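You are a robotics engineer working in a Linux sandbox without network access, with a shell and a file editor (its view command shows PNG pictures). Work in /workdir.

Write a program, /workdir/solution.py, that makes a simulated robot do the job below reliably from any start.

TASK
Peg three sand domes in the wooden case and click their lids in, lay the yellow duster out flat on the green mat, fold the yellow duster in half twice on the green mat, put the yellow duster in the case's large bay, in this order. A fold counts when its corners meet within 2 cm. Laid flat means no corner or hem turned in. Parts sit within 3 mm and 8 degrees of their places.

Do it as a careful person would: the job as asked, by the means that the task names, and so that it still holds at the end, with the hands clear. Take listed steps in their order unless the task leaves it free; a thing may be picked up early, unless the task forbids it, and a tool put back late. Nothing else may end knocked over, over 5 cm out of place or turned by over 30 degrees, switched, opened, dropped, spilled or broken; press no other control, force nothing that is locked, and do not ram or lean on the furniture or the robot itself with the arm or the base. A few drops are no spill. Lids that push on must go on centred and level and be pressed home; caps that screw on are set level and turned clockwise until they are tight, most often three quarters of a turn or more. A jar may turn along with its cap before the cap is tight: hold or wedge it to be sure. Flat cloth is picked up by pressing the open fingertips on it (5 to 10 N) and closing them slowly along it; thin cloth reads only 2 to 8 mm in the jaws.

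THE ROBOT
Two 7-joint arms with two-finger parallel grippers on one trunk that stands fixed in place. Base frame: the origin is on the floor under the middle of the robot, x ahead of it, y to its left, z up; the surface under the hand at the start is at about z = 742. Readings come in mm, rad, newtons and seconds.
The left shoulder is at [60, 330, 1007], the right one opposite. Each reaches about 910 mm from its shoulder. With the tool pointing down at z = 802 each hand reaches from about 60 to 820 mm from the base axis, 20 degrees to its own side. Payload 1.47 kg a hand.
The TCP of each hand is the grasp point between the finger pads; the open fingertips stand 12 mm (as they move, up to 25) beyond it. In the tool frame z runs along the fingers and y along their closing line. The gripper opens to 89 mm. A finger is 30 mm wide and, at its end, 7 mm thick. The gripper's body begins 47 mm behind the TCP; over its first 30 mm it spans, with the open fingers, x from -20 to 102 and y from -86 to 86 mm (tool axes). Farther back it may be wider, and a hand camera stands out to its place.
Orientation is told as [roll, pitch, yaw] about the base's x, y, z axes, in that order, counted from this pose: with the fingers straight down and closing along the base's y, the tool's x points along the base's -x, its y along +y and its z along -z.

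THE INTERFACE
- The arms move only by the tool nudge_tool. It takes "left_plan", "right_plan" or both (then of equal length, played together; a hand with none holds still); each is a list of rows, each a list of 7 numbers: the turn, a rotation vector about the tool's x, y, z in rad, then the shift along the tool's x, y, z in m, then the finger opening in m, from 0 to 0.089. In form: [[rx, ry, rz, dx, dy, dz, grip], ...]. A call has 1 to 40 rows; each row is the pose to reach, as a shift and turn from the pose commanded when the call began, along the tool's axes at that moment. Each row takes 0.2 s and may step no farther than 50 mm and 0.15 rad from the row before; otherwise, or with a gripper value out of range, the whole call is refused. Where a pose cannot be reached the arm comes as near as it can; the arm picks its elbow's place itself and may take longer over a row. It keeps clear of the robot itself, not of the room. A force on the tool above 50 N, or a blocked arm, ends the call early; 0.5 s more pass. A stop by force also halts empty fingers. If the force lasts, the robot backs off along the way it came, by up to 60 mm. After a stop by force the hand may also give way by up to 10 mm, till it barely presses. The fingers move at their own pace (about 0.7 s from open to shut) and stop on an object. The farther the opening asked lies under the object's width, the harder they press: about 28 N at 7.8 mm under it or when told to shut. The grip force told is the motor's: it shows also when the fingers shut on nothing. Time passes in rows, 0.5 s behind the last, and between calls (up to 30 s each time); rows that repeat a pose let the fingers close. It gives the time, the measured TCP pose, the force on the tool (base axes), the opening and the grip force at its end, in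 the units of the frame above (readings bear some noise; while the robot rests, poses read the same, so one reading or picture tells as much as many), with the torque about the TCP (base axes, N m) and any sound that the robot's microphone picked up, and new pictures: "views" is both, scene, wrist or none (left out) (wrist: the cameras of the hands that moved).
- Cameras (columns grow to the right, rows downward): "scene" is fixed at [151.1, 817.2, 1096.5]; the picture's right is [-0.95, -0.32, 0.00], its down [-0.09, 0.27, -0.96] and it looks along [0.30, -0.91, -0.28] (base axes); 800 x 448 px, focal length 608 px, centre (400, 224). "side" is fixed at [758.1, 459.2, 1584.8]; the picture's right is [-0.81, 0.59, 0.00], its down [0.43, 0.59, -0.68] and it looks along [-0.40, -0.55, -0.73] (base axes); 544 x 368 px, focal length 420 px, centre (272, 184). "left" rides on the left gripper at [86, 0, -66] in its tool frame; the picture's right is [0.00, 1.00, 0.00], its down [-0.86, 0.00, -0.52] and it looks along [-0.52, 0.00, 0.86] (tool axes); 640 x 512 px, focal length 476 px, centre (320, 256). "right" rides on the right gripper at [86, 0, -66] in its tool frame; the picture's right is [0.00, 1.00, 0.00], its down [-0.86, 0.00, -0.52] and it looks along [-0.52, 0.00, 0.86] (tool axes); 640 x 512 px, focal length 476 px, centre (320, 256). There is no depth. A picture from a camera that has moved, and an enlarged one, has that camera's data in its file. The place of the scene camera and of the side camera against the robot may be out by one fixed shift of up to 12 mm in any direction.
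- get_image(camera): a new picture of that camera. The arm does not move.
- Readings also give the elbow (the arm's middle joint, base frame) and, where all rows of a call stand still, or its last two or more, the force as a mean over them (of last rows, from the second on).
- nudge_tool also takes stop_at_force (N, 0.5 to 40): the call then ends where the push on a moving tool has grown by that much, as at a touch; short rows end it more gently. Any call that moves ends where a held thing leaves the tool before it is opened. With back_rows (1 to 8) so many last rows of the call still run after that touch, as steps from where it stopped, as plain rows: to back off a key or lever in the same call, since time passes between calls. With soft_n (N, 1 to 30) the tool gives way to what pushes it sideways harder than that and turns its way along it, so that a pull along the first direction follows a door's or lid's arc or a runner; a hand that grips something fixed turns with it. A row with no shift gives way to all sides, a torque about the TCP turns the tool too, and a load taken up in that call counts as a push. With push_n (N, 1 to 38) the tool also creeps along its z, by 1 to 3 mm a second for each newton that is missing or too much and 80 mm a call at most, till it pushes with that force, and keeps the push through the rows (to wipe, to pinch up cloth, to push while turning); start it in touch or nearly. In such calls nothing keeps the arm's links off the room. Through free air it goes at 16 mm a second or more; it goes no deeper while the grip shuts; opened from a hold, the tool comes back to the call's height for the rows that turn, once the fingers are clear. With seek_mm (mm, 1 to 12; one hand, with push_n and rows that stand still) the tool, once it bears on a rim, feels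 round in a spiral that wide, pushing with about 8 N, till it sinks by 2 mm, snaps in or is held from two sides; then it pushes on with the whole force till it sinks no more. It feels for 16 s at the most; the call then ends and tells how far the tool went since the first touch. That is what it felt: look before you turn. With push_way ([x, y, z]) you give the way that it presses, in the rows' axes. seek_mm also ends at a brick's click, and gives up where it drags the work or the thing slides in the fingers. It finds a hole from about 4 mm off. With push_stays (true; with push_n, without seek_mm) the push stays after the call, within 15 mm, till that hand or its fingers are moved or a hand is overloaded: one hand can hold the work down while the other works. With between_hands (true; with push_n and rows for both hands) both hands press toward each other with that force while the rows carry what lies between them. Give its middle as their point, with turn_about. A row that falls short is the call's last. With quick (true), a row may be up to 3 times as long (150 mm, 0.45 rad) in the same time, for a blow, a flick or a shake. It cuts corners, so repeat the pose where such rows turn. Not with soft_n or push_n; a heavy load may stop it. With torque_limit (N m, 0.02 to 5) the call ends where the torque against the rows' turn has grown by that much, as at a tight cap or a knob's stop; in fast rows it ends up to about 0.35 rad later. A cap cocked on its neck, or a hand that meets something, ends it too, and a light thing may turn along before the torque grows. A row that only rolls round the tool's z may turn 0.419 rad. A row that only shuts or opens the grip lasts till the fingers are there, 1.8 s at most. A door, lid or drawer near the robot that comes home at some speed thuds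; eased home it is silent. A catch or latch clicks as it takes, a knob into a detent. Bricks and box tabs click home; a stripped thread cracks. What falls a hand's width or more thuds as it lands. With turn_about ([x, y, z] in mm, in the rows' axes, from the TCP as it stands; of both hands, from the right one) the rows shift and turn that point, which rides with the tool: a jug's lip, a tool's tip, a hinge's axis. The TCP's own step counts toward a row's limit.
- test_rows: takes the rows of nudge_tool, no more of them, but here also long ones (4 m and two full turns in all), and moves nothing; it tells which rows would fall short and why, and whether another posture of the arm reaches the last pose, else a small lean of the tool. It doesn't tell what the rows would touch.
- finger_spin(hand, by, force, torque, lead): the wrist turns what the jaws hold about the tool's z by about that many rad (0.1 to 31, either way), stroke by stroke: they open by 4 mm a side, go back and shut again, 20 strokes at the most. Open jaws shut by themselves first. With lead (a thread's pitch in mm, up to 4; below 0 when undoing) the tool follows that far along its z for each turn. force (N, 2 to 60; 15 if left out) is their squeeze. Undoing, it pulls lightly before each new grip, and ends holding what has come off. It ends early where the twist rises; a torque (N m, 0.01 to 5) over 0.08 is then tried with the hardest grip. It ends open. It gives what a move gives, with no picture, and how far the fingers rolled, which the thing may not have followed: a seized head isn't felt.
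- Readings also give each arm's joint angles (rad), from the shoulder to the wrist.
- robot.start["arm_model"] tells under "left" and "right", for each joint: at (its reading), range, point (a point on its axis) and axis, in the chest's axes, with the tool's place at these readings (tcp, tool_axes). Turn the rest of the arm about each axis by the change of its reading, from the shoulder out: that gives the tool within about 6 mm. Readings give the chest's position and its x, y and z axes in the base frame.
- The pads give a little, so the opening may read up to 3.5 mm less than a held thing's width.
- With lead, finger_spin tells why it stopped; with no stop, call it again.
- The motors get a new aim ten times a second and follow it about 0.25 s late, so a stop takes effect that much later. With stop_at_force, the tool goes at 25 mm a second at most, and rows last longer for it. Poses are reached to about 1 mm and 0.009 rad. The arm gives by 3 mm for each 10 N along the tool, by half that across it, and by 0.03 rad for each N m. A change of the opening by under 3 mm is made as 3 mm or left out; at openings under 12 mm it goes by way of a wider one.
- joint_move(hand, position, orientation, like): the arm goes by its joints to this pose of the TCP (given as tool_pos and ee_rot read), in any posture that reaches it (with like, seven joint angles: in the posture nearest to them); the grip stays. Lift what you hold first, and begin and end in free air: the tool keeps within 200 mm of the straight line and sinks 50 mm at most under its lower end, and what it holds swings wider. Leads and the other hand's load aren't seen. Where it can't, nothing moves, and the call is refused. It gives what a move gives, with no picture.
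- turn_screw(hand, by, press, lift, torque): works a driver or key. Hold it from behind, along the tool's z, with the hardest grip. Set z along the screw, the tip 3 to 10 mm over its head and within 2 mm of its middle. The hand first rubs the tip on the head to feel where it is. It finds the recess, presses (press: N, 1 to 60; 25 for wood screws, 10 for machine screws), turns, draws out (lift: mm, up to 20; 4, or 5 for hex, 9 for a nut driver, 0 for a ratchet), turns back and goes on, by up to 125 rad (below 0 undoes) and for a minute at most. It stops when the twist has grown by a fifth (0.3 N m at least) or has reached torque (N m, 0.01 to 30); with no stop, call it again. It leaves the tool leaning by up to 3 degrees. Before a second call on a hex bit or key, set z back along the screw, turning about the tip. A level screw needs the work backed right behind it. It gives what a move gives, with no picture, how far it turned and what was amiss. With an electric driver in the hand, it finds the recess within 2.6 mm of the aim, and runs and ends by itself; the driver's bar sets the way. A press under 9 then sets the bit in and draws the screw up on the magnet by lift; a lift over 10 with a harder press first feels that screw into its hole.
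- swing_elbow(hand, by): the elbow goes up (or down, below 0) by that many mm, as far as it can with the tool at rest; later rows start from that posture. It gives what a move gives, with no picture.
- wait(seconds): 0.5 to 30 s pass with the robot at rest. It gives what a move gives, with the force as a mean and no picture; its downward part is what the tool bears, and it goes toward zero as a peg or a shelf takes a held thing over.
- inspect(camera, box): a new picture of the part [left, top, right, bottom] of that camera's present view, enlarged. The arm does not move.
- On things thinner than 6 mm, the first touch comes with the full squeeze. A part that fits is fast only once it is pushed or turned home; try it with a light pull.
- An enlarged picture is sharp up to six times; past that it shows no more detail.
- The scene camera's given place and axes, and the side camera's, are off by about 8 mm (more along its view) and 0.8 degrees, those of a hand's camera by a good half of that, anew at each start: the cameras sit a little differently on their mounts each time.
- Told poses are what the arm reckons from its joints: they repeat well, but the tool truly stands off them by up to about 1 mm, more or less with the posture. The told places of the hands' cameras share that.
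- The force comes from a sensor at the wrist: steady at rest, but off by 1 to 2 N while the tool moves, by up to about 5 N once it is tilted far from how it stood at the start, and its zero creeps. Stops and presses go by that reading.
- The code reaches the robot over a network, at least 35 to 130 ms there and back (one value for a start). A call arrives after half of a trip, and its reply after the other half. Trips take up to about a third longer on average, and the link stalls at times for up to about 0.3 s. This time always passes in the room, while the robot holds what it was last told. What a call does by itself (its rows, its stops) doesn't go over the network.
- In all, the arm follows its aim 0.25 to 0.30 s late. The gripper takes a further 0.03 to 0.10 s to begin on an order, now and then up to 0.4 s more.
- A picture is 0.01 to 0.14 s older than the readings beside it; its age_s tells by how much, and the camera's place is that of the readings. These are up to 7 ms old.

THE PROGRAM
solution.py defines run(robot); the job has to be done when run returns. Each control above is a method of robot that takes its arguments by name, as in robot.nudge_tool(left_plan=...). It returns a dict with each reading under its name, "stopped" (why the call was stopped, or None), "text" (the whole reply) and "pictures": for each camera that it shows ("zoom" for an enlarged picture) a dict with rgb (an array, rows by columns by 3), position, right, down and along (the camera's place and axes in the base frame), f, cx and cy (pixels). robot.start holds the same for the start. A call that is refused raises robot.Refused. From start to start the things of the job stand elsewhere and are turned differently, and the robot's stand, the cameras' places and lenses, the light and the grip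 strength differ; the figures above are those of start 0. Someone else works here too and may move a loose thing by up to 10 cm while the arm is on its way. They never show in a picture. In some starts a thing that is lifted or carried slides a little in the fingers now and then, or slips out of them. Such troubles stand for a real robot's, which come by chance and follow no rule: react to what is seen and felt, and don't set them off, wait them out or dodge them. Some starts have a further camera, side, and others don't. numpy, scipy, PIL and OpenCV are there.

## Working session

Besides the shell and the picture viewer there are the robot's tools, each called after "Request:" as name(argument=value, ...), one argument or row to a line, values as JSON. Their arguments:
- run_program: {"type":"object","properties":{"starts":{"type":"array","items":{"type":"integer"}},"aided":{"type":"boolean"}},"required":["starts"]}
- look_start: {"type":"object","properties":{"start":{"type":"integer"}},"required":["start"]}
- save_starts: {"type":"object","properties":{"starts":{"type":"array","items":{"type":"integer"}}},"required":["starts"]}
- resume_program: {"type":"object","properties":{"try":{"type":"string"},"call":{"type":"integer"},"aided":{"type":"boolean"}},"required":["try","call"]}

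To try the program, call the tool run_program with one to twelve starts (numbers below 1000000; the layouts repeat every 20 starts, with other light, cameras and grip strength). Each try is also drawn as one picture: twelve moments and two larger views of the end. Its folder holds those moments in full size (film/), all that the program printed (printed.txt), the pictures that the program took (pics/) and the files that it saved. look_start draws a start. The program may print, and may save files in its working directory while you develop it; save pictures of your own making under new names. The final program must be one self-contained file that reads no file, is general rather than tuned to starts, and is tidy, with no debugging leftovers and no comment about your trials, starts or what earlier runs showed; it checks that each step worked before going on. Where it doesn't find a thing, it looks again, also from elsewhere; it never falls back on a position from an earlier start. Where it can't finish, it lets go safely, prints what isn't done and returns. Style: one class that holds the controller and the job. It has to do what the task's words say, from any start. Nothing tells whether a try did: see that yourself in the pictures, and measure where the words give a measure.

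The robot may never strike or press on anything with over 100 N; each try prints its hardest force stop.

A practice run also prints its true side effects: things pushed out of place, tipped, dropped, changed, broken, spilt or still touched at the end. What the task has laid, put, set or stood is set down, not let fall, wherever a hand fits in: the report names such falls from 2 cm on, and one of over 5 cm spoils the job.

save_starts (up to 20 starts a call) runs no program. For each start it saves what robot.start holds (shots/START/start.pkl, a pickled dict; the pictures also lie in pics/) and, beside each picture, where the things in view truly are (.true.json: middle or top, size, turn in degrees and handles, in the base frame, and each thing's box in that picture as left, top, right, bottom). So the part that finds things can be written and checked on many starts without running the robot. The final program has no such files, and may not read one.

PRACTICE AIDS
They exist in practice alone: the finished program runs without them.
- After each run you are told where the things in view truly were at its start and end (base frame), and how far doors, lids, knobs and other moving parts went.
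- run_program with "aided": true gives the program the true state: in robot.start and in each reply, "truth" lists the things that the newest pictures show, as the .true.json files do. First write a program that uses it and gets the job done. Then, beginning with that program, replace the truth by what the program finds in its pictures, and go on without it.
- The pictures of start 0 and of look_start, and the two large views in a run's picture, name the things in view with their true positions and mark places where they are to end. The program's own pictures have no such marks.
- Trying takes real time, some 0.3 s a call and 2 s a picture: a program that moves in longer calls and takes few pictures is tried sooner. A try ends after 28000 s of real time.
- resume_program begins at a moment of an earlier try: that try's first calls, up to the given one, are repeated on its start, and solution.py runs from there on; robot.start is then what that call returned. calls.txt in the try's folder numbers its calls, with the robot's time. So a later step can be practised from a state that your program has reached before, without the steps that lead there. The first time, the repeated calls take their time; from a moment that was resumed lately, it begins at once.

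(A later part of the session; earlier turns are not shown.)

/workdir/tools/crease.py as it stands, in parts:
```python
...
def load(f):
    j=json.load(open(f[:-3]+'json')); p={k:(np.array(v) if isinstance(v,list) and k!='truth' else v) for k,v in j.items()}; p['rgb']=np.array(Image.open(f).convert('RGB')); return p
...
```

```bash
cd /workdir; cat src/d_1parts.py; python3 -c "
import json
d=json.load(open('shots/0/pics/000_scene.true.json'))
for t in (d if isinstance(d,list) else d.get('things',d)):
    if 'duster' in t['name'] or 'case' in t['name'] or 'mat' in t['name']: print(t)
"
```

```text
    # ------------------------------------------------------------------ domes and lids: taking them up

    def clearance(self, points):
        """How far points lie from the mat, the board, and the case with its pegs and pegged domes."""
        z, (x, y) = points[..., 2], np.moveaxis(local(points, self.case), -1, 0)
        bays = np.minimum(*(outside(abs(x - middle) - half, abs(y) - BAY_HALF, CASE_FLOOR - z)
                            for middle, half in ((BAY_OFFSET, BAY_HALF), (PEG_OFFSET, PEG_BAY_HALF))))
        gaps = [z - TABLE, np.maximum(outside(abs(x) - CASE_HALF[0], abs(y) - CASE_HALF[1], z - CASE_TOP), -bays)]
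        for row, pegged in zip(PEG_ROW, self.pegged):
            radius, top = (21, DOME.seat + DOME.foot) if pegged else (PEG.radius, PEG_TOP)
            gaps.append(outside(np.hypot(x - PEG_OFFSET, y - row) - radius, z - top))
        if self.board is not None:
            gaps.append(outside(*np.moveaxis(abs(local(points, self.board)) - BOARD_HALF, -1, 0), z - BOARD_TOP))
        return np.min(gaps, 0)

    def crowding(self, points, but):
        """How far points lie from the loose things, all but the one at this place."""
        gaps = [np.full(points.shape[:-1], 99.0)]
        for solid in (DOME, LID):
            gaps += [norm(points - p) - 1.3 * solid.radius for p in self.loose[solid.kind] if norm(p - but) > solid.radius + 8]
        return np.min(gaps, 0)

    def look_at(self, aim, tilt):
        """Takes the left camera to where it sees a thing from above, or that much aslant, with nothing in the way."""
        easy, options = self.easy_yaw('left', aim), []
        for yaw in easy + np.arange(-6, 7) * 0.42:
            place, attitude = self.view_pose('left', aim, 170 if tilt else 220, yaw, tilt)
            eye = unit(place + axes_of(attitude) @ CAMERA - aim)
            sight = aim + np.linspace(12, 60, 13)[:, None] * eye
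            room = min(self.clearance(sight).min(), self.crowding(sight, aim).min(), LID.radius + 3)
            options.append((0.5 * abs(yaw - easy) + 0.5 * abs(yaw - self.attitude['left'][0]) + 12 * abs(np.arccos(eye[2]) - tilt)
                            - room + self.misfit('left', place[None], attitude[None])[0], place, attitude))
        self.travel({'left': (*min(options, key=lambda option: option[0])[1:], 89)}, 830)

    def examine(self, solid, guess):
        """The pose of a dome or lid near guess, from a look from above and one aslant; None if there is none."""
        reach = 0.5 * solid.radius + 8
        self.look_at(guess, 0)
        wide = self.picture('left', solid.kind + 'wide')
        self.case = self.refine_box(wide, CASE_HALF, CASE_TOP, self.case)
        if self.board is not None:
            self.board = self.refine_box(wide, BOARD_HALF, BOARD_TOP, self.board)
        pics = [self.zoom('left', guess, 1.2 * solid.radius + reach, solid.kind + 'top')]
        part = self.fit(solid, pics, guess, reach)
        self.tell('top', part)  #dbg
        if part.match < 0.3:
            return None
        guess = on_plane(pics[0], project(pics[0], part.centre), guess[2])
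        self.look_at(guess, CAMERA_TILT)
        pics.append(self.zoom('left', guess, 1.2 * solid.radius + 9, solid.kind + 'side'))
        part = self.fit(solid, pics, guess, 7)
        self.tell('both', part)  #dbg
        gap = self.clearance(part.centre - UP * solid.foot)
        if part.tilt < 0.06 and abs(gap) < 2:
            part.centre = part.centre - UP * gap
        return part if part.match > 0.42 else None

    def plan_grasp(self, part):
        """How the fingers can close on a part: along its axis if it stands, else from straight above, and then best
        across its axis, with the part at the pads' corner over which the hand will tip to stand it up.
        The hand leans only as far as the arm needs it to."""
        solid, stands = part.solid, part.tilt < 0.5
        easy = self.easy_yaw('left', part.centre)
        shape = np.r_[finger_points(solid.opening), finger_points(solid.width)]
        yaws, offsets, depths = np.array(list(itertools.product(
            easy + wrap(self.case[2] - easy, np.pi / 32) + np.arange(-27, 28) * np.pi / 32,
            np.linspace(-1, 1, 9) * (9.0 if solid is LID else 4), solid.depths if stands else (5.6, 4.9, 4.2, 3.5)))).T
        cost = 0.15 * abs(yaws - easy) + 0.9 * (depths.max() - depths)
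        if stands:
            cost += 0.1 * abs(offsets)
        else:
            askew = abs(wrap(yaws + np.pi - bearing(part.axis)))
            cost += np.minimum(3 * askew + 0.6 * (offsets - offsets.min()), 4 + 0.1 * abs(offsets))
        for pitch, inward in ((0, 0), (0.1, 0), (-0.1, 0), (0, 0.06), (0.2, 0), (-0.2, 0), (0, 0.12), (0.3, 0), (-0.3, 0), (0.45, 0)):
            attitudes = np.c_[yaws, pitch * heading(yaws).T + inward * heading(easy) - unit(part.axis[:2]) * part.tilt * stands]
            axes = axes_of(attitudes)
            places = part.centre - offsets[:, None] * axes[..., 0] + (depths - tip_length(solid.width))[:, None] * axes[..., 2]
            reached = np.flatnonzero(self.misfit('left', places, attitudes, 145) == 0)
            points = places[reached, None] + shape @ axes[reached].transpose(0, 2, 1)
            gaps = self.clearance(points).min(1)
            if (gaps > 0.5).any():
                crowded = np.maximum(8 - self.crowding(points, part.centre).min(1), 0)
                k = reached[np.argmin(cost[reached] + 0.6 * np.maximum(3.5 - gaps, 0) + 0.3 * crowded + 100 * (gaps <= 0.5))]
                ways = [axes[k] @ [aside, 0, -2 * solid.foot - 18] for aside in (0, 3, -3, 6, -6)]
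                rooms = [min(self.clearance(places[k] + np.linspace(0.15, 1, 9)[:, None, None] * way + shape @ axes[k].T).min(), 4)
                         for way in ways]
                self.log('grasp yaw %.2f pitch %.2f %.2f off %.1f depth %.1f gap %.1f cost %.1f' % (yaws[k], pitch, inward, offsets[k], depths[k], gaps[reached == k][0], cost[k]), np.round(rooms, 1))  #dbg
                return SimpleNamespace(place=places[k], attitude=attitudes[k], way=ways[np.argmax(rooms)], room=max(rooms))
        return None

    def make_room(self, part):
        """Pushes the board a little away from a part that lies close beside it; tells whether it did."""
        if self.board is None or self.board_pushes > 2:
            return False
        beside = local(part.centre, self.board)
        if not 0 < outside(*(abs(beside) - BOARD_HALF)) < 32:
            return False
        across = np.argmax(abs(beside) - BOARD_HALF)
        out, along = np.eye(2)[across] * np.sign(beside[across]), np.eye(2)[1 - across]
        easy = self.easy_yaw('left', part.centre)
        attitude = np.array([easy + wrap(self.board[2] + bearing(along) - easy, np.pi), 0, 0])
        for share in sorted(np.linspace(-0.8, 0.8, 17), key=abs):
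            start, end = (at(placed(BOARD_HALF * (out + share * along) + out * off, self.board), TABLE + 2.5) + FINGERTIP
                          for off in (10, -4))
            points = start + finger_points(0) @ axes_of(attitude).T
            if (min(self.clearance(points).min(), self.crowding(points, part.centre).min(), norm(points - part.centre).min() - 11) > 1.5
                    and self.misfit('left', start[None], attitude[None], 145)[0] < 10):
                self.board_pushes += 1
                self.travel({'left': (start + UP * 35, attitude, 0)}, 830)
                if not self.feel(start, 5):
                    self.feel(end, 12)
                    self.shift(['left'], 3 * unit(start - end))
                self.shift(['left'], UP * 60)
                return True
        return False

    def feel(self, place, force, step=5):
        """Moves the left hand slowly to a place; tells whether it met something on the way."""
        self.play({'left': [(place, None, None)]}, step=step, stop_at_force=force)
        return bool(self.reply['stopped'])

    def take(self, part, grasp):
        solid, axes = part.solid, axes_of(grasp.attitude)
        self.travel({'left': (grasp.place + grasp.way + UP * 8, grasp.attitude, solid.opening)}, 830)
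        self.play({'left': [(grasp.place + grasp.way, None, None)]}, hold=1)
        if self.feel(grasp.place, 6) and norm(self.place['left'] - grasp.place) > 1.7:
            raise Trouble(f'the fingers met something beside a {solid.kind}')
        self.play({'left': [(None, None, solid.width + 3), (None, None, solid.width - 1), (None, None, solid.width - 8)]}, hold=2)
        self.say('gripped %s' % np.round(self.read('left', 'tool_pos') - grasp.place, 1), ['left'])  #dbg
        if self.read('left', 'width') < solid.width - 5 or self.read('left', 'finger_force') < 4:
            raise Trouble(f'the fingers missed a {solid.kind}')
        offset = (part.centre - self.read('left', 'tool_pos')) @ axes * [1, 0, 1]
        self.held = SimpleNamespace(solid=solid, offset=offset, axis=part.axis @ axes)
        self.play({'left': [(self.place['left'] + unit(grasp.way) * 14, None, None)]}, step=7)
        self.play({'left': [(at(self.place['left'], 835 + solid.foot), None, None)]}, step=25)

    def holding_pose(self, centre, yaw):
        """The tool's pose that has the held part upright at centre."""
        axes = axes_of([yaw, 0, 0])
        axis = axes @ self.held.axis
        axes = Rotation.from_rotvec(unit(np.cross(axis, UP)) * np.arccos(np.clip(axis[2], -1, 1))).as_matrix() @ axes
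        return centre - axes @ self.held.offset, attitude_of(axes, yaw)

    def set_down(self):
        """Sets the held part on bare mat, as nearly upright as the hand can tip it."""
        held, here = self.held, self.place['left']
        free = self.free[self.free[:, 0] > self.mat[0] + 100] if len(self.free) > 9 else np.array([at(here, TABLE)])
        spot = free[np.argmin(norm(free - here) + 9 * np.maximum(abs(norm((free - self.shoulder['left'])[:, :2]) - 440) - 130, 0))]
        easy = self.easy_yaw('left', spot)
        yaws, tips = np.array(list(itertools.product(easy + np.arange(-13, 14) * 0.2, np.arange(-3, 23) * 0.05))).T
        attitudes = np.c_[yaws, -tips[:, None] * heading(yaws).T]
        axes = axes_of(attitudes)
        rise = (axes @ held.axis)[:, 2]
        radii, heights = np.concatenate(held.solid.parts).T
        under = (np.outer(np.sqrt(1 - np.minimum(rise ** 2, 1)), radii) - np.outer(rise, heights)).max(1)
        fingers = -((finger_points(held.solid.width) - held.offset) @ axes.transpose(0, 2, 1))[..., 2].min(1)
        places = spot + UP * np.maximum(under, fingers)[:, None] - axes @ held.offset
        k = np.argmin(np.arccos(np.clip(rise, -1, 1)) + 0.2 * np.maximum(fingers - under, 0) + 0.03 * abs(yaws - easy)
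                      + self.misfit('left', places, attitudes))
        self.log('set down at', np.round(spot), 'yaw %.2f tip %.2f tilt %.2f drop %.1f' % (yaws[k], tips[k], np.arccos(min(rise[k], 1)), fingers[k] - under[k]))  #dbg
        middle, level = places[k] + axes[k] @ held.offset + UP * 14, attitudes[k] * [1, 0, 0]
        self.carry(middle + UP * 10 - axes_of(level) @ held.offset, level)
        self.play({'left': [(middle - axes_of(o) @ held.offset, o, None) for o in np.linspace(level, attitudes[k], 4)[1:]]}, hold=1)
        self.feel(places[k], 3)
        self.drop_hold()

    def carry(self, place, attitude):
        """Takes the held part to a pose, gently and over all that stands on the table."""
        start = self.place['left']
        height = max(start[2], place[2], 835 + self.held.solid.foot)
        self.play({'left': [(at(start, height), None, None), (at(place, height), attitude, None), (place, None, None)]}, step=35, hold=1)

    def drop_hold(self, spare=8.0):
        """Opens the fingers a little round the held part and draws them off it."""
        solid, self.held = self.held.solid, None
        self.play({'left': [(None, None, solid.width + w) for w in (-2, 2, spare)]}, hold=2)
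        self.shift(['left'], UP * (2 * solid.foot + 8), step=10)
        self.shift(['left'], UP * 35)

    # ------------------------------------------------------------------ domes and lids: putting them in

    def aim_at(self, target, place, gap):
        """Holds the part upright at a gap over a target, and looks at both until they are in line.
        Gives the place of the target's top, and the tool's pose that has the part's foot on it."""
        held, easy = self.held, self.easy_yaw('left', place)
        yaw = easy + wrap(self.case[2] - easy, np.pi)
        for look in range(4):
            top = place + UP * target.parts[-1][-1, 1]
            pose = self.holding_pose(top + UP * (gap + held.solid.foot), yaw)
            if norm(pose[1][1:]) > held.solid.slant:
                raise Trouble(f'the {held.solid.kind} sits askew in the fingers')
            if not look:
                self.carry(*pose)
            elif norm(pose[0] - self.place['left']) < 2.5 and norm(pose[1] - self.attitude['left']) < 0.06:
                return top, pose[0] - UP * gap, pose[1]
            else:
                self.play({'left': [(*pose, None)]}, hold=1)
            here, axes = self.read('left', 'tool_pos'), self.tool_axes('left')
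            centre, axis = here + axes @ held.offset, axes @ held.axis
            pics = [self.zoom('left', centre, 1.2 * held.solid.radius + 5, held.solid.kind + 'held')]
            part = self.refine(held.solid, pics, centre, axis, 0.7, 0.1)
            slid = self.fit(held.solid, pics, centre, 6, 0.7, axis)
            self.tell('held %s' % np.round((part.centre - here) @ axes - held.offset, 1), part); self.tell('slid', slid)  #dbg
            part = slid if slid.score > 1.15 * part.score + 3 else part
            seen = self.fit_upright(target, [self.zoom('left', place, 1.2 * target.radius + 9, target.kind + 'aim')], place, 7)
            self.tell('target %s' % np.round(seen.centre - place, 1), seen)  #dbg
            if part.match < 0.25 or seen.match < 0.28:
                raise Trouble(f'the {held.solid.kind} or its place is not where it should be')
            held.offset, held.axis, place = (part.centre - here) @ axes, part.axis @ axes, at(seen.centre, place[2])
        raise Trouble(f'the {held.solid.kind} does not come in line')

    def insert(self, target, place, gap, depth, enough):
        """Lowers the held part onto or into a target, by that depth if it will go, and at least far enough.
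        Where it bears on the rim, it is lifted and aimed again, a hair aside from the third time on."""
        for attempt in range(5):
            top, touch, attitude = self.aim_at(target, place, gap)
            touch = touch + at(0.5 * (attempt > 1) * heading(2.1 * attempt), 0)
            for height in (12, 8, 5, 3):
                self.play({'left': [(touch + UP * height, attitude, None)]}, step=18, hold=1)
                self.log('  line', np.round(self.read('left', 'tool_pos') - touch, 2))  #dbg
            self.feel(touch - UP * depth, 4, step=1.5)
            self.say('in %s' % np.round(self.read('left', 'tool_pos') - touch, 1), ['left'])  #dbg
            if touch[2] - self.read('left', 'tool_pos')[2] > enough:
                return
            self.shift(['left'], UP * 15, step=8)
            place = at(top, place[2])
        raise Trouble(f'a {self.held.solid.kind} does not go in')

    def peg_dome(self, k):
        self.insert(PEG, self.peg(k), 55, PEG_TOP - CASE_FLOOR, 3.5)
        self.shift(['left'], 0, push_n=4, hold=4)
        self.drop_hold(7)
        seat, pics = at(self.peg(k), DOME.seat), []
        for tilt in (CAMERA_TILT, 0):
            self.look_at(seat + UP * DOME.foot, tilt)
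            pics.append(self.zoom('left', seat, 38, 'domeseat'))
        dome = self.fit(DOME, pics, seat, 6, 0.5)
        self.tell('seat %s' % np.round(dome.centre - seat, 1), dome)  #dbg
        if dome.match > 0.3 and dome.tilt < 0.08 and norm(dome.centre[:2] - seat[:2]) < 8 and abs(dome.centre[2] - seat[2]) < 4:
            self.pegged[k] = True

    def lid_in_collar(self, k):
        """The place of the lid in this peg's dome, once home; None if the collar shows empty."""
        seat = at(self.peg(k), DOME.seat)
        self.look_at(seat + UP * DOME.foot, 0)
        pic = self.zoom('left', seat, 34, 'lidseat')
        collar = at(self.fit_upright(DOME, [pic], seat, 7).centre, LID.seat)
        rings = collar + np.c_[heading(np.arange(24) * np.pi / 12).T, np.zeros(24)] * np.array([3.5, 7.2, 11.5])[:, None, None]
        inside, rim, around = cv2.remap(pic['rgb'][..., 1], project(pic, rings).astype(np.float32), None, cv2.INTER_LINEAR)
        self.log('collar', np.round(collar, 1), np.percentile(inside, 30), np.median(rim), around.max())  #dbg
        return collar if np.percentile(inside, 30) > 0.65 * np.median(rim) > around.max() else None

    def click_lid(self, k):
        """Sets the held lid in the collar and presses it with the shut fingertips, harder each time, until it snaps.
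        The arm gives outward under a push, so the hand draws inward by as much."""
        snaps = self.snaps
        self.insert(DOME, at(self.peg(k), DOME.seat), 26, 2.6, 1.3)
        self.drop_hold()
        for force in (10, 16, 25, 0):
            lid = self.lid_in_collar(k)
            if lid is None or self.lidded[k] or not force:
                break
            handle, easy = lid + UP * LID_HANDLE + FINGERTIP, self.easy_yaw('left', lid)
            self.travel({'left': (handle + UP * 25, np.array([easy, 0, 0]), 0)})
            self.shift(['left'], -UP * 19, step=10, hold=1)
            self.feel(handle - UP * 2, 2, step=2)
            self.say('on handle %.1f' % (self.read('left', 'tool_pos')[2] - handle[2]), ['left'])  #dbg
            self.shift(['left'], at(0.12 * force * heading(easy), 0), push_n=force, step=0.4, hold=4)
            self.say('pressed %.1f' % (self.read('left', 'tool_pos')[2] - handle[2]), ['left'])  #dbg
            height = self.read('left', 'tool_pos')[2] - handle[2]
            self.lidded[k] = bool(abs(height) < 2.5 and (self.snaps > snaps or force > 20))
            self.shift(['left'], UP * 30, step=15)
        if lid is None:
            self.lidded[k] = None

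    def next_part(self, solid):
        """Examines the likely places, those that misled before last, until a dome or lid shows."""
        for guess in sorted(self.loose[solid.kind], key=lambda p: sum(norm(p - q) < 8 for q in self.mistaken))[:5]:
            part = self.examine(solid, guess)
            if part:
                part.guess = guess
                return part
            self.mistaken.append(guess)
        return None

    def fit_parts(self, solid, done, put_in):
        """Brings a dome or a lid to each peg where it is not yet done."""
        unseen = 0
        for _ in range(self.mode['parts']):
            if None not in done or unseen > 4:
                break
            try:
                self.look_over(unseen)
                part = self.next_part(solid)
                if part is None:
                    unseen += 1
                    continue
                grasp = self.plan_grasp(part)
                if (grasp is None or grasp.room < 2.5) and self.make_room(part):
                    continue
                if grasp is None:
                    self.mistaken.append(part.guess)
                    unseen += 1
                    continue
                self.take(part, grasp)
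                if part.tilt < 0.5:
                    put_in(done.index(None))
                else:
                    self.set_down()
            except Trouble as trouble:
                self.log('TROUBLE', trouble)  #dbg
                self.recover()
        return all(done)

    def recover(self):
        """Frees the left hand: it backs off, and sets down what it still holds."""
        for _ in range(3):
            try:
                if self.held and self.read('left', 'width') < self.held.solid.width - 5:
                    self.held = None
                if not self.held:
                    self.shift(['left'], 0, grip=min(self.read('left', 'width') + 6, 89), hold=1)
                self.lift(['left'], max(850 - self.place['left'][2], 5))
                if self.held:
                    self.set_down()
                return
            except Trouble as trouble:
                self.log('TROUBLE again', trouble)  #dbg
                self.free = self.free[norm(self.free - self.fingertip('left') * [1, 1, 0] - UP * TABLE) > 60]
        raise Trouble('the left hand cannot be freed')
{'name': 'yellow duster', 'centre': [467.0, -279.0, 761.0], 'corners': [[341.0, -322.0, 744.0], [355.0, -348.0, 754.0], [587.0, -304.0, 747.0], [597.0, -257.0, 743.0]], 'top_z': 803.0, 'own_corners': [[425.0, -302.0, 743.0], [341.0, -322.0, 744.0], [506.0, -220.0, 775.0], [587.0, -269.0, 743.0]], 'lies_open': 0.21, 'box': [357, 198, 491, 241]}
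{'name': 'green mat', 'top': [591.0, 10.0, 742.0], 'size': [1240.0, 785.0], 'yaw': -90.0}
{'name': "case's large bay", 'top': [427.0, 50.0, 748.0], 'size': [218.0, 218.0], 'yaw': -90.0}
{'name': 'wooden case', 'centre': [390.0, 50.0, 754.0], 'size': [230.0, 304.0, 24.0], 'yaw': -90.0, 'tilt': 0, 'foot_top_z': [742.0, 766.0], 'box': [277, 249, 530, 354]}
```

```bash
cd /workdir; ls runs | tail -26 | tr '\n' ' '; ls runs/046_start11*/ | head -80 | tr '\n' ' '; cat tools/montage.py; grep -h "GAPS fold2\|GAPS bay" runs/046_*/log.txt | cut -c1-150
```

```text
045_start97 045_start98 046_start100 046_start101 046_start104 046_start106 046_start107 046_start108 046_start110 046_start111 046_start112 046_start115 046_start116 046_start119 047_start120 047_start122 047_start123 047_start125 047_start126 047_start127 047_start129 047_start131 047_start133 047_start134 047_start135 047_start137 runs/046_start110/: calls.txt film film.png log.txt p01_A_left.json p01_A_left.png p02_A_right.json p02_A_right.png p03_B_left.json p03_B_left.png p04_B_right.json p04_B_right.png p05_C_left.json p05_C_left.png p06_C_right.json p06_C_right.png p07_C_left.json p07_C_left.png p08_C_right.json p08_C_right.png p09_over_left.json p09_over_left.png p10_top_right.json p10_top_right.png p11_top_right.json p11_top_right.png p12_top_right.json p12_top_right.png p13_top_right.json p13_top_right.png p14_top_right.json p14_top_right.png p15_top_right.json p15_top_right.png p16_top_right.json p16_top_right.png p17_top_right.json p17_top_right.png p18_top_right.json p18_top_right.png p19_corner_left.json p19_corner_left.png p20_corner_right.json p20_corner_right.png p21_ironed_right.json p21_ironed_right.png p22_ironed_right.json p22_ironed_right.png p23_fold1_right.json p23_fold1_right.png p24_zfold1_right.json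 p24_zfold1_right.png p25_zfold1_right.json p25_zfold1_right.png p26_astride_left.json p26_astride_left.png p27_pinched_left.json p27_pinched_left.png p28_astride_right.json p28_astride_right.png p29_pinched_right.json p29_pinched_right.png p30_corner_left.json p30_corner_left.png p31_over_left.json p31_over_left.png p32_raw_right.json p32_raw_right.png p33_slid_right.json p33_slid_right.png p34_ironed_right.json p34_ironed_right.png p35_ironed_right.json p35_ironed_right.png p36_fold2_right.json p36_fold2_right.png p37_zfold2_right.json p37_zfold2_right.png p38_astride_left.json import sys
from PIL import Image, ImageDraw
def montage(files, out, cols=4, w=400, labels=None):
    ims=[Image.open(f).convert('RGB') if isinstance(f,str) else f for f in files]
    ims=[im.resize((w,int(im.height*w/im.width)),Image.LANCZOS) for im in ims]
    h=max(i.height for i in ims)
    rows=(len(ims)+cols-1)//cols
    M=Image.new('RGB',(cols*w,rows*h))
    d=ImageDraw.Draw(M)
    for k,im in enumerate(ims):
        M.paste(im,((k%cols)*w,(k//cols)*h))
        lab=labels[k] if labels else (files[k] if isinstance(files[k],str) else str(k))
        d.text(((k%cols)*w+3,(k//cols)*h+3),lab[-40:],fill=(255,0,255))
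    M.save(out)
if __name__=='__main__':
    montage(sys.argv[4:],sys.argv[1],int(sys.argv[2]),int(sys.argv[3]))
 337.2 GAPS fold2 [[-6, 6, 1], [-12, 10, 4], [13, -13, 1], [5, -4, 16]] near [8.0, 8.0, 19.0, 19.0] max 34
 381.8 GAPS bay0 [[-1, 5, 7], [-6, 7, 8], [8, -17, 7], [-2, 5, 26]] near [5.0, 5.0, 24.0, 19.0] max 31
 394.5 GAPS bay [[-4, -1, 7], [-9, 1, 9], [12, -8, 7], [0, 9, 21]] near [6.0, 6.0, 17.0, 17.0] max 25
 419.2 GAPS fold2 [[5, -4, 1], [1, 2, 5], [-7, 6, 15], [1, -4, 12]] near [8.0, 8.0, 14.0, 9.0] max 21
 472.2 GAPS bay0 [[1, -1, 10], [0, 5, 8], [0, 3, 13], [-2, -6, 28]] near [5.0, 5.0, 5.0, 18.0] max 23
 485.0 GAPS bay [[-2, -9, 8], [-4, 0, 7], [6, 5, 8], [0, 5, 18]] near [10.0, 10.0, 11.0, 11.0] max 17
 438.2 GAPS fold2 [[9, 1, 1], [2, 12, 8], [-2, -13, 1], [-10, 0, 1]] near [15.0, 15.0, 15.0, 15.0] max 26
 496.9 GAPS bay0 [[35, 46, 7], [32, 54, 11], [-23, -64, 7], [-45, -34, 7]] near [9.0, 9.0, 37.0, 37.0] max 130
 511.5 GAPS bay [[38, 52, 7], [31, 65, 17], [-24, -73, 7], [-46, -43, 7]] near [18.0, 18.0, 37.0, 37.0] max 149
 548.6 GAPS fold2 [[24, 2, 3], [-11, -10, 9], [-7, -1, 1], [-6, 10, 1]] near [31.0, 13.0, 11.0, 11.0] max 37
 593.7 GAPS bay0 [[51, 45, 7], [13, 46, 25], [-12, -65, 7], [-52, -26, 7]] near [42.0, 42.0, 56.0, 56.0] max 127
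 432.5 GAPS fold2 [[1, -2, 1], [-4, 1, 4], [3, 0, 8], [0, 0, 17]] near [7.0, 7.0, 8.0, 9.0] max 16
 481.2 GAPS bay0 [[1, -6, 7], [-1, -2, 13], [5, 3, 21], [-5, 4, 29]] near [7.0, 7.0, 11.0, 13.0] max 25
 493.5 GAPS bay [[-2, -2, 7], [-1, 0, 8], [5, 5, 12], [-2, -4, 26]] near [2.0, 2.0, 9.0, 18.0] max 19
 408.7 GAPS fold2 [[-8, 5, 3], [-15, 10, 1], [10, -4, 6], [14, -12, 3]] near [9.0, 9.0, 9.0, 9.0] max 36
 463.9 GAPS bay0 [[31, 2, 9], [-66, -73, 7], [15, 42, 7], [19, 28, 7]] near [29.0, 123.0, 15.0, 15.0] max 141
 344.7 GAPS fold2 [[0, 6, 1], [-8, 6, 3], [4, -4, 9], [3, -9, 12]] near [8.0, 8.0, 6.0, 6.0] max 21
 398.7 GAPS bay0 [[-2, 5, 7], [-7, 3, 9], [2, -3, 18], [7, -6, 15]] near [6.0, 6.0, 7.0, 7.0] max 18
 412.4 GAPS bay [[-1, 3, 7], [-7, 4, 8], [0, -3, 13], [9, -5, 14]] near [6.0, 6.0, 9.0, 9.0] max 19
 607.4 GAPS fold2 [[-14, 15, 2], [-14, 3, 1], [11, -18, 5], [16, -1, 5]] near [12.0, 12.0, 18.0, 18.0] max 42
 673.6 GAPS bay0 [[14, 6, 7], [-51, -72, 7], [21, 28, 19], [17, 40, 18]] near [26.0, 102.0, 13.0, 13.0] max 131
 687.0 GAPS bay [[14, 14, 7], [-61, -64, 7], [23, 19, 38], [23, 30, 14]] near [20.0, 108.0, 26.0, 20.0] max 126
```

```bash
cd /workdir; python3 tools/montage.py tmp/a.png 4 400 $(ls runs/046_start1*/p*_zfold2_right.png | head -8) $(ls runs/046_start1*/p*_fold2_right.png | head -4)
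```

```text
(no output)
```

View /workdir/tmp/a.png

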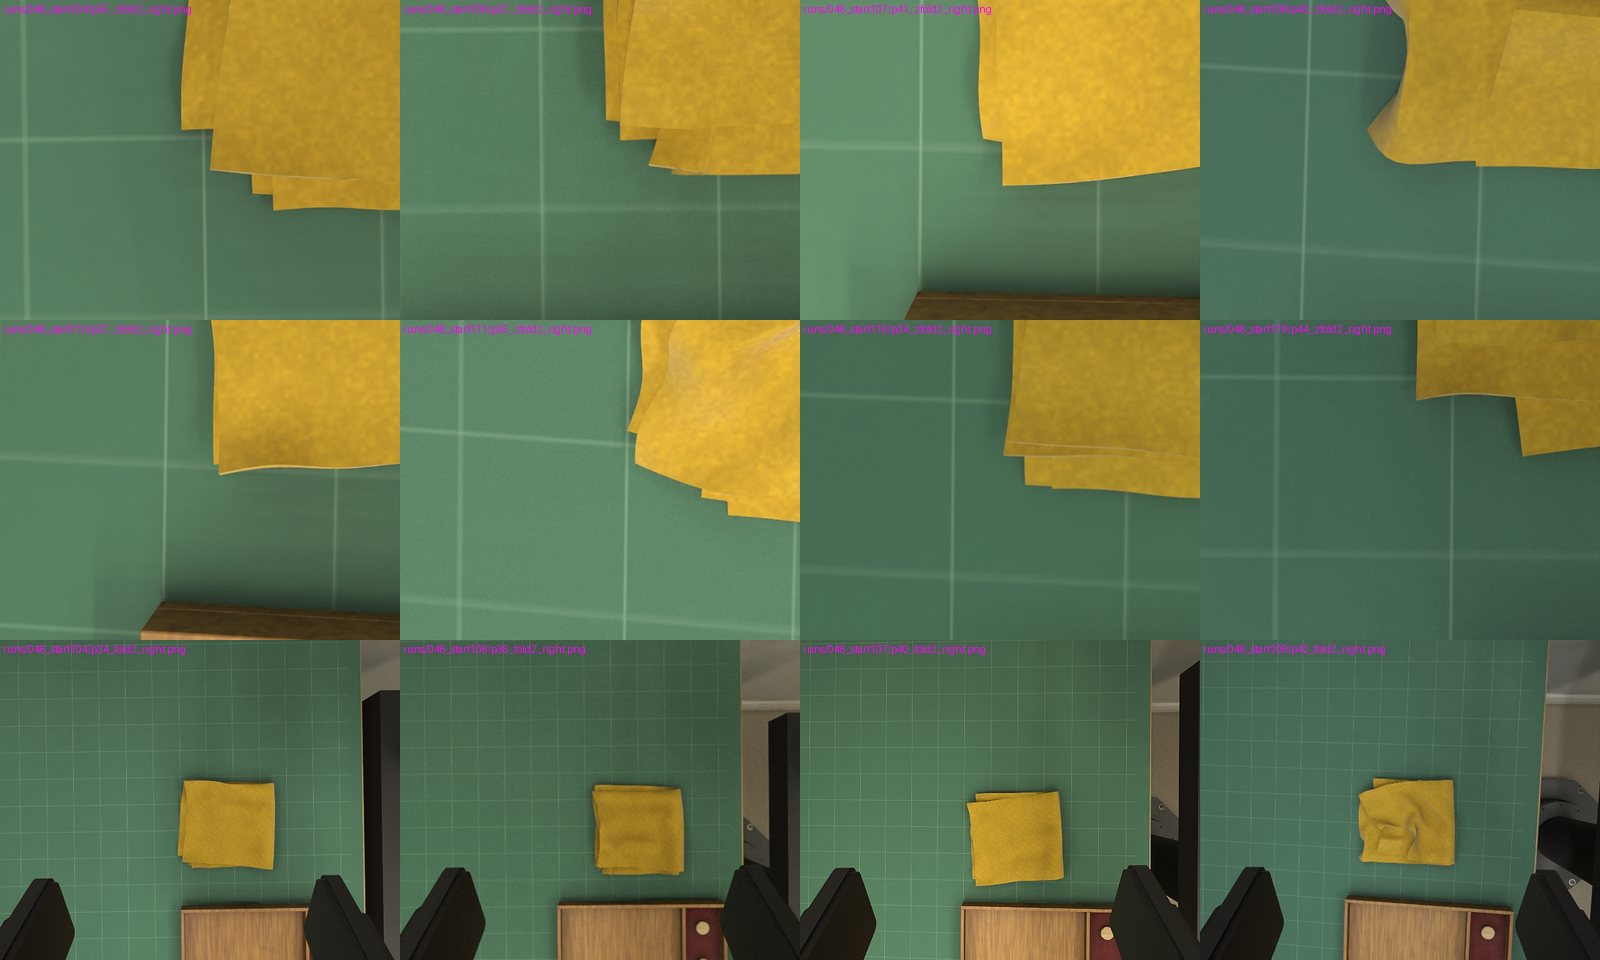

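```bash
cd /workdir; for d in runs/046_* runs/047_*; do echo $d $(grep -h "OVER case" $d/log.txt | head -1 | cut -d']' -f1 | cut -d'[' -f2) $(grep -h "GAPS fold1" $d/log.txt | head -2 | sed 's/GAPS fold1.*near//; s/max.*//'); done; sed -n 1,12p runs/047_start133/calls.txt | cut -c1-150
```

```text
runs/046_start100 389.72, 49.99, 0.0 308.9 [11.0, 11.0, 12.0, 12.0] 719.2 [8.0, 10.0, 10.0, 8.0]
runs/046_start101 390.96, 49.73, 0.0
runs/046_start104 388.44, 50.06, -0.0 238.4 [2.0, 2.0, 7.0, 7.0]
runs/046_start106 439.19, -0.29, 0.0 288.4 [7.0, 7.0, 18.0, 18.0] 315.1 [7.0, 7.0, 13.0, 13.0]
runs/046_start107 439.88, 99.43, 0.0 281.9 [8.0, 8.0, 7.0, 7.0] 310.1 [12.0, 12.0, 12.0, 12.0]
runs/046_start108 489.93, 152.0, 0.0 425.1 [2.0, 2.0, 5.0, 5.0] 453.1 [8.0, 8.0, 12.0, 12.0]
runs/046_start110 491.18, 150.38, -0.0 333.1 [6.0, 6.0, 8.0, 8.0] 737.0 [13.0, 11.0, 11.0, 13.0]
runs/046_start111 540.71, 200.27, 0.0 309.3 [9.0, 9.0, 5.0, 5.0]
runs/046_start112 389.57, 150.18, -0.0
runs/046_start115 540.13, 200.04, -0.0
runs/046_start116 491.03, 150.47, 0.0 236.0 [8.0, 8.0, 4.0, 4.0] 714.5 [25.0, 25.0, 16.0, 16.0]
runs/046_start119 390.82, 50.09, -0.0 511.1 [10.0, 10.0, 29.0, 29.0]
runs/047_start120 389.85, 51.05, 0.0
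runs/047_start122 390.95, 150.53, -0.0 355.5 [9.0, 9.0, 15.0, 15.0] 370.5 [9.0, 9.0, 17.0, 17.0]
runs/047_start123 390.52, 149.79, 0.0
runs/047_start125 489.25, 149.08, 0.0 274.4 [2.0, 2.0, 3.0, 3.0]
runs/047_start126 441.02, 1.01, 0.0 229.6 [22.0, 22.0, 9.0, 9.0] 245.4 [23.0, 23.0, 5.0, 5.0]
runs/047_start127 441.52, 100.65, 0.0 216.1 [8.0, 8.0, 41.0, 41.0] 231.7 [8.0, 8.0, 19.0, 19.0]
runs/047_start129 391.63, 150.9, 0.0 291.7 [36.0, 41.0, 41.0, 36.0] 308.7 [32.0, 41.0, 41.0, 32.0]
runs/047_start131 538.94, 200.8, -0.0
runs/047_start133 488.93, 50.41, -0.0 259.2 [5.0, 5.0, 10.0, 10.0]
runs/047_start134 440.04, 201.31, -0.0 506.2 [4.0, 4.0, 6.0, 6.0] 522.2 [4.0, 4.0, 8.0, 8.0]
runs/047_start135 538.85, 199.48, -0.0
runs/047_start137 489.84, 49.72, 0.0
1 2.0 s joint_move
2 7.7 s joint_move
3 8.5 s nudge_tool
4 8.6 s get_image
5 8.9 s get_image
6 12.1 s joint_move
7 13.4 s joint_move
8 14.5 s joint_move
9 16.9 s nudge_tool
10 16.9 s get_image
11 17.3 s get_image
12 20.5 s nudge_tool
```

```bash
cd /workdir; awk '/GAPS fold1/{f=1} f{print} /GAPS fold2/{exit}' runs/046_start110/log.txt | grep -v "PIC\|press\|worked\|shut\|lifted\|elbow" | cut -c1-230
```

```text
 333.1 GAPS fold1 [[170, -10, 1], [166, -7, 4], [-170, 5, 4], [-165, 11, 4]] near [6.0, 6.0, 8.0, 8.0] max 340
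 333.1 stance cost 0.04 gap 56 [[-6.48, 0.1, -0.3], [-3.03, 0.05, 0.45]]
 333.1 stance cost 0.00 gap 51 [[-5.7, 0.0, -0.7], [-3.81, 0.0, 0.7]]
 333.1 stance cost 0.00 gap 46 [[-4.91, -0.1, -0.9], [-4.6, 0.1, 0.9]]
 333.1 stance cost 0.01 gap 50 [[-3.97, -0.1, -0.9], [-5.54, 0.15, 0.85]]
 333.1 stance cost 0.06 gap 50 [[-3.97, 0.15, -0.85], [-5.54, 0.15, 0.85]]
 333.1 stance cost 0.08 gap 49 [[-3.97, 0.2, -0.9], [-5.54, 0.0, 0.8]]
 337.0 astride left [-6.77 -0.07  0.04] 0
 341.2 corner left 27 80 [406. -86.] [407. -87.]
 350.4   TRUE pinched [[746, -107, 1], [742, -104, 4], [421, -108, 29], [425, -111, 26]]
 350.4 astride right [-2.4  -0.06 -0.05] 0
 350.4 way [-6.76  0.25 -0.2 ] 24
 354.8 corner right 27 80 [ 399. -244.] [ 393. -237.]
 363.6   TRUE pinched [[743, -110, 1], [738, -106, 4], [420, -118, 24], [424, -121, 22]]
 363.6 stance cost 0.04 gap 56 [[-6.48, 0.1, -0.3], [-3.03, 0.05, 0.45]]
 367.1 pull -0.3 0.0 [3.2, 2.9]
 367.1 stance cost 0.00 gap 51 [[-5.7, 0.0, -0.7], [-3.81, 0.0, 0.7]]
 369.5 pull 5.6 0.0 [2.9, 2.9]
 369.5 stance cost 0.00 gap 42 [[-4.91, -0.1, -0.9], [-4.6, 0.1, 0.9]]
 371.8 pull 11.7 1.9 [2.9, 2.9]
 371.8 stance cost 0.00 gap 36 [[-3.97, -0.1, -0.9], [-5.54, 0.1, 0.9]]
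 374.2 pull 16.2 7.4 [2.9, 3.2]
 374.2 far left [ 748. -104.] None
 374.2 far right [ 738. -262.] [ 730.20142443 -268.58305691]
 374.2 stance cost 0.07 gap 28 [[-3.97, 0.15, -0.95], [-5.54, 0.05, 0.85]]
 376.4 pull 16.4 15.6 [2.9, 3.2]
 376.4 stance cost 0.73 gap 8 [[-3.97, 0.25, -0.8], [-5.54, -0.05, 0.85]]
 377.9 short left 8.3 0.014 []
 377.9 short right 9.4 0.014 []
 377.9 pull 8.7 23.9 [2.3, 2.9]
 377.9 end l [723.4, -149.0, 785.4] o[-3.97, 0.25, -0.79] F[-1.1, -8.3, -0.2] w2.3 ff27.4 | r [725.4, -224.4, 784.6] o[-5.55, -0.04, 0.84] F[0.4, 9.0, -0.1] w2.9 ff26.9
 377.9   TRUE end [[743, -110, 1], [739, -106, 4], [729, -164, 30], [726, -163, 24]]
 379.4 short left 8.7 0.021 []
 379.4 short right 8.7 0.019 []
 382.1   TRUE freed [[743, -111, 1], [739, -106, 4], [743, -116, 18], [736, -132, 24]]
 382.1 GAPS freed [[3, 5, 1], [-1, 10, 4], [3, 0, 18], [-4, -16, 24]] near [7.0, 7.0, 18.0, 18.0] max 33
 385.6 OVER case [490.54, 150.49, -0.0] board [426.11, 345.22, -0.08] {'dome': [[364, 411], [496, 367], [419, 395]], 'lid': [[522, 318], [459, 290], [394, 319], [523, 354], [336, 399], [521, 383], [524, 370]]}
 392.3   TRUE corners [[743, -111, 743], [739, -106, 746], [743, -116, 760], [736, -132, 766]] open 0.25 top 770.0 dist [7, 17, 18, 31, 17, 32]
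 392.3 FOLDED raw [165. 156.] over [[1.0, -8.0], [2.0, 3.0]] wavy 5 blunt [4.0, 1.0, 5.0, 2.0] skew 10 rucks 255
 392.3 GAPS raw [[3, 5, 1], [-1, 10, 4], [3, 0, 18], [-4, -16, 24]] near [7.0, 7.0, 18.0, 18.0] max 33
 402.6 slid r [529.6, -104.1, 761.6] o[-3.15, 0.0, 0.0] F[1.6, -1.3, 4.6] w80.3 ff1.2
 406.9   TRUE corners [[604, -23, 743], [599, -19, 746], [604, -27, 759], [600, -45, 766]] open 0.26 top 770.0 dist [7, 16, 19, 32, 16, 32]
 406.9 FOLDED slid [165. 156.] over [[2.0, -4.0], [4.0, 1.0]] wavy 4 blunt [2.0, 4.0, 2.0, 5.0] skew 9 rucks 372
 406.9 GAPS slid [[2, 6, 1], [-3, 10, 4], [2, 2, 17], [-2, -16, 24]] near [7.0, 7.0, 16.0, 20.0] max 33
 415.6 ironed r [575.5, -51.5, 763.7] o[-3.88, 0.0, -0.0] F[-1.0, -1.7, 3.9] w73.9 ff0.8
 417.7   TRUE ironed [[619, -6, 1], [614, -2, 4], [621, -3, 7], [615, 1, 17]]
 417.7 GAPS ironed [[2, -4, 1], [-3, 0, 4], [4, 0, 7], [-2, 4, 17]] near [7.0, 7.0, 7.0, 12.0] max 18
 427.4 ironed r [579.4, -145.2, 762.8] o[-2.31, -0.0, 0.01] F[-1.4, -0.1, 4.4] w73.9 ff1.3
 428.6   TRUE ironed [[623, -10, 1], [618, -7, 4], [625, -8, 8], [622, -8, 17]]
 428.6 GAPS ironed [[1, -2, 1], [-4, 1, 4], [3, 0, 8], [0, 0, 17]] near [7.0, 7.0, 8.0, 9.0] max 16
 432.5   TRUE corners [[623, -10, 743], [618, -7, 746], [625, -8, 750], [622, -8, 759]] open 0.26 top 770.0 dist [6, 8, 9, 16, 7, 13]
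 432.5 FOLDED fold2 [165. 156.] over [[6.0, -4.0], [7.0, 2.0]] wavy 5 blunt [2.0, 3.0, 7.0, 1.0] skew 0 rucks 0
 432.5 GAPS fold2 [[1, -2, 1], [-4, 1, 4], [3, 0, 8], [0, 0, 17]] near [7.0, 7.0, 8.0, 9.0] max 16
```

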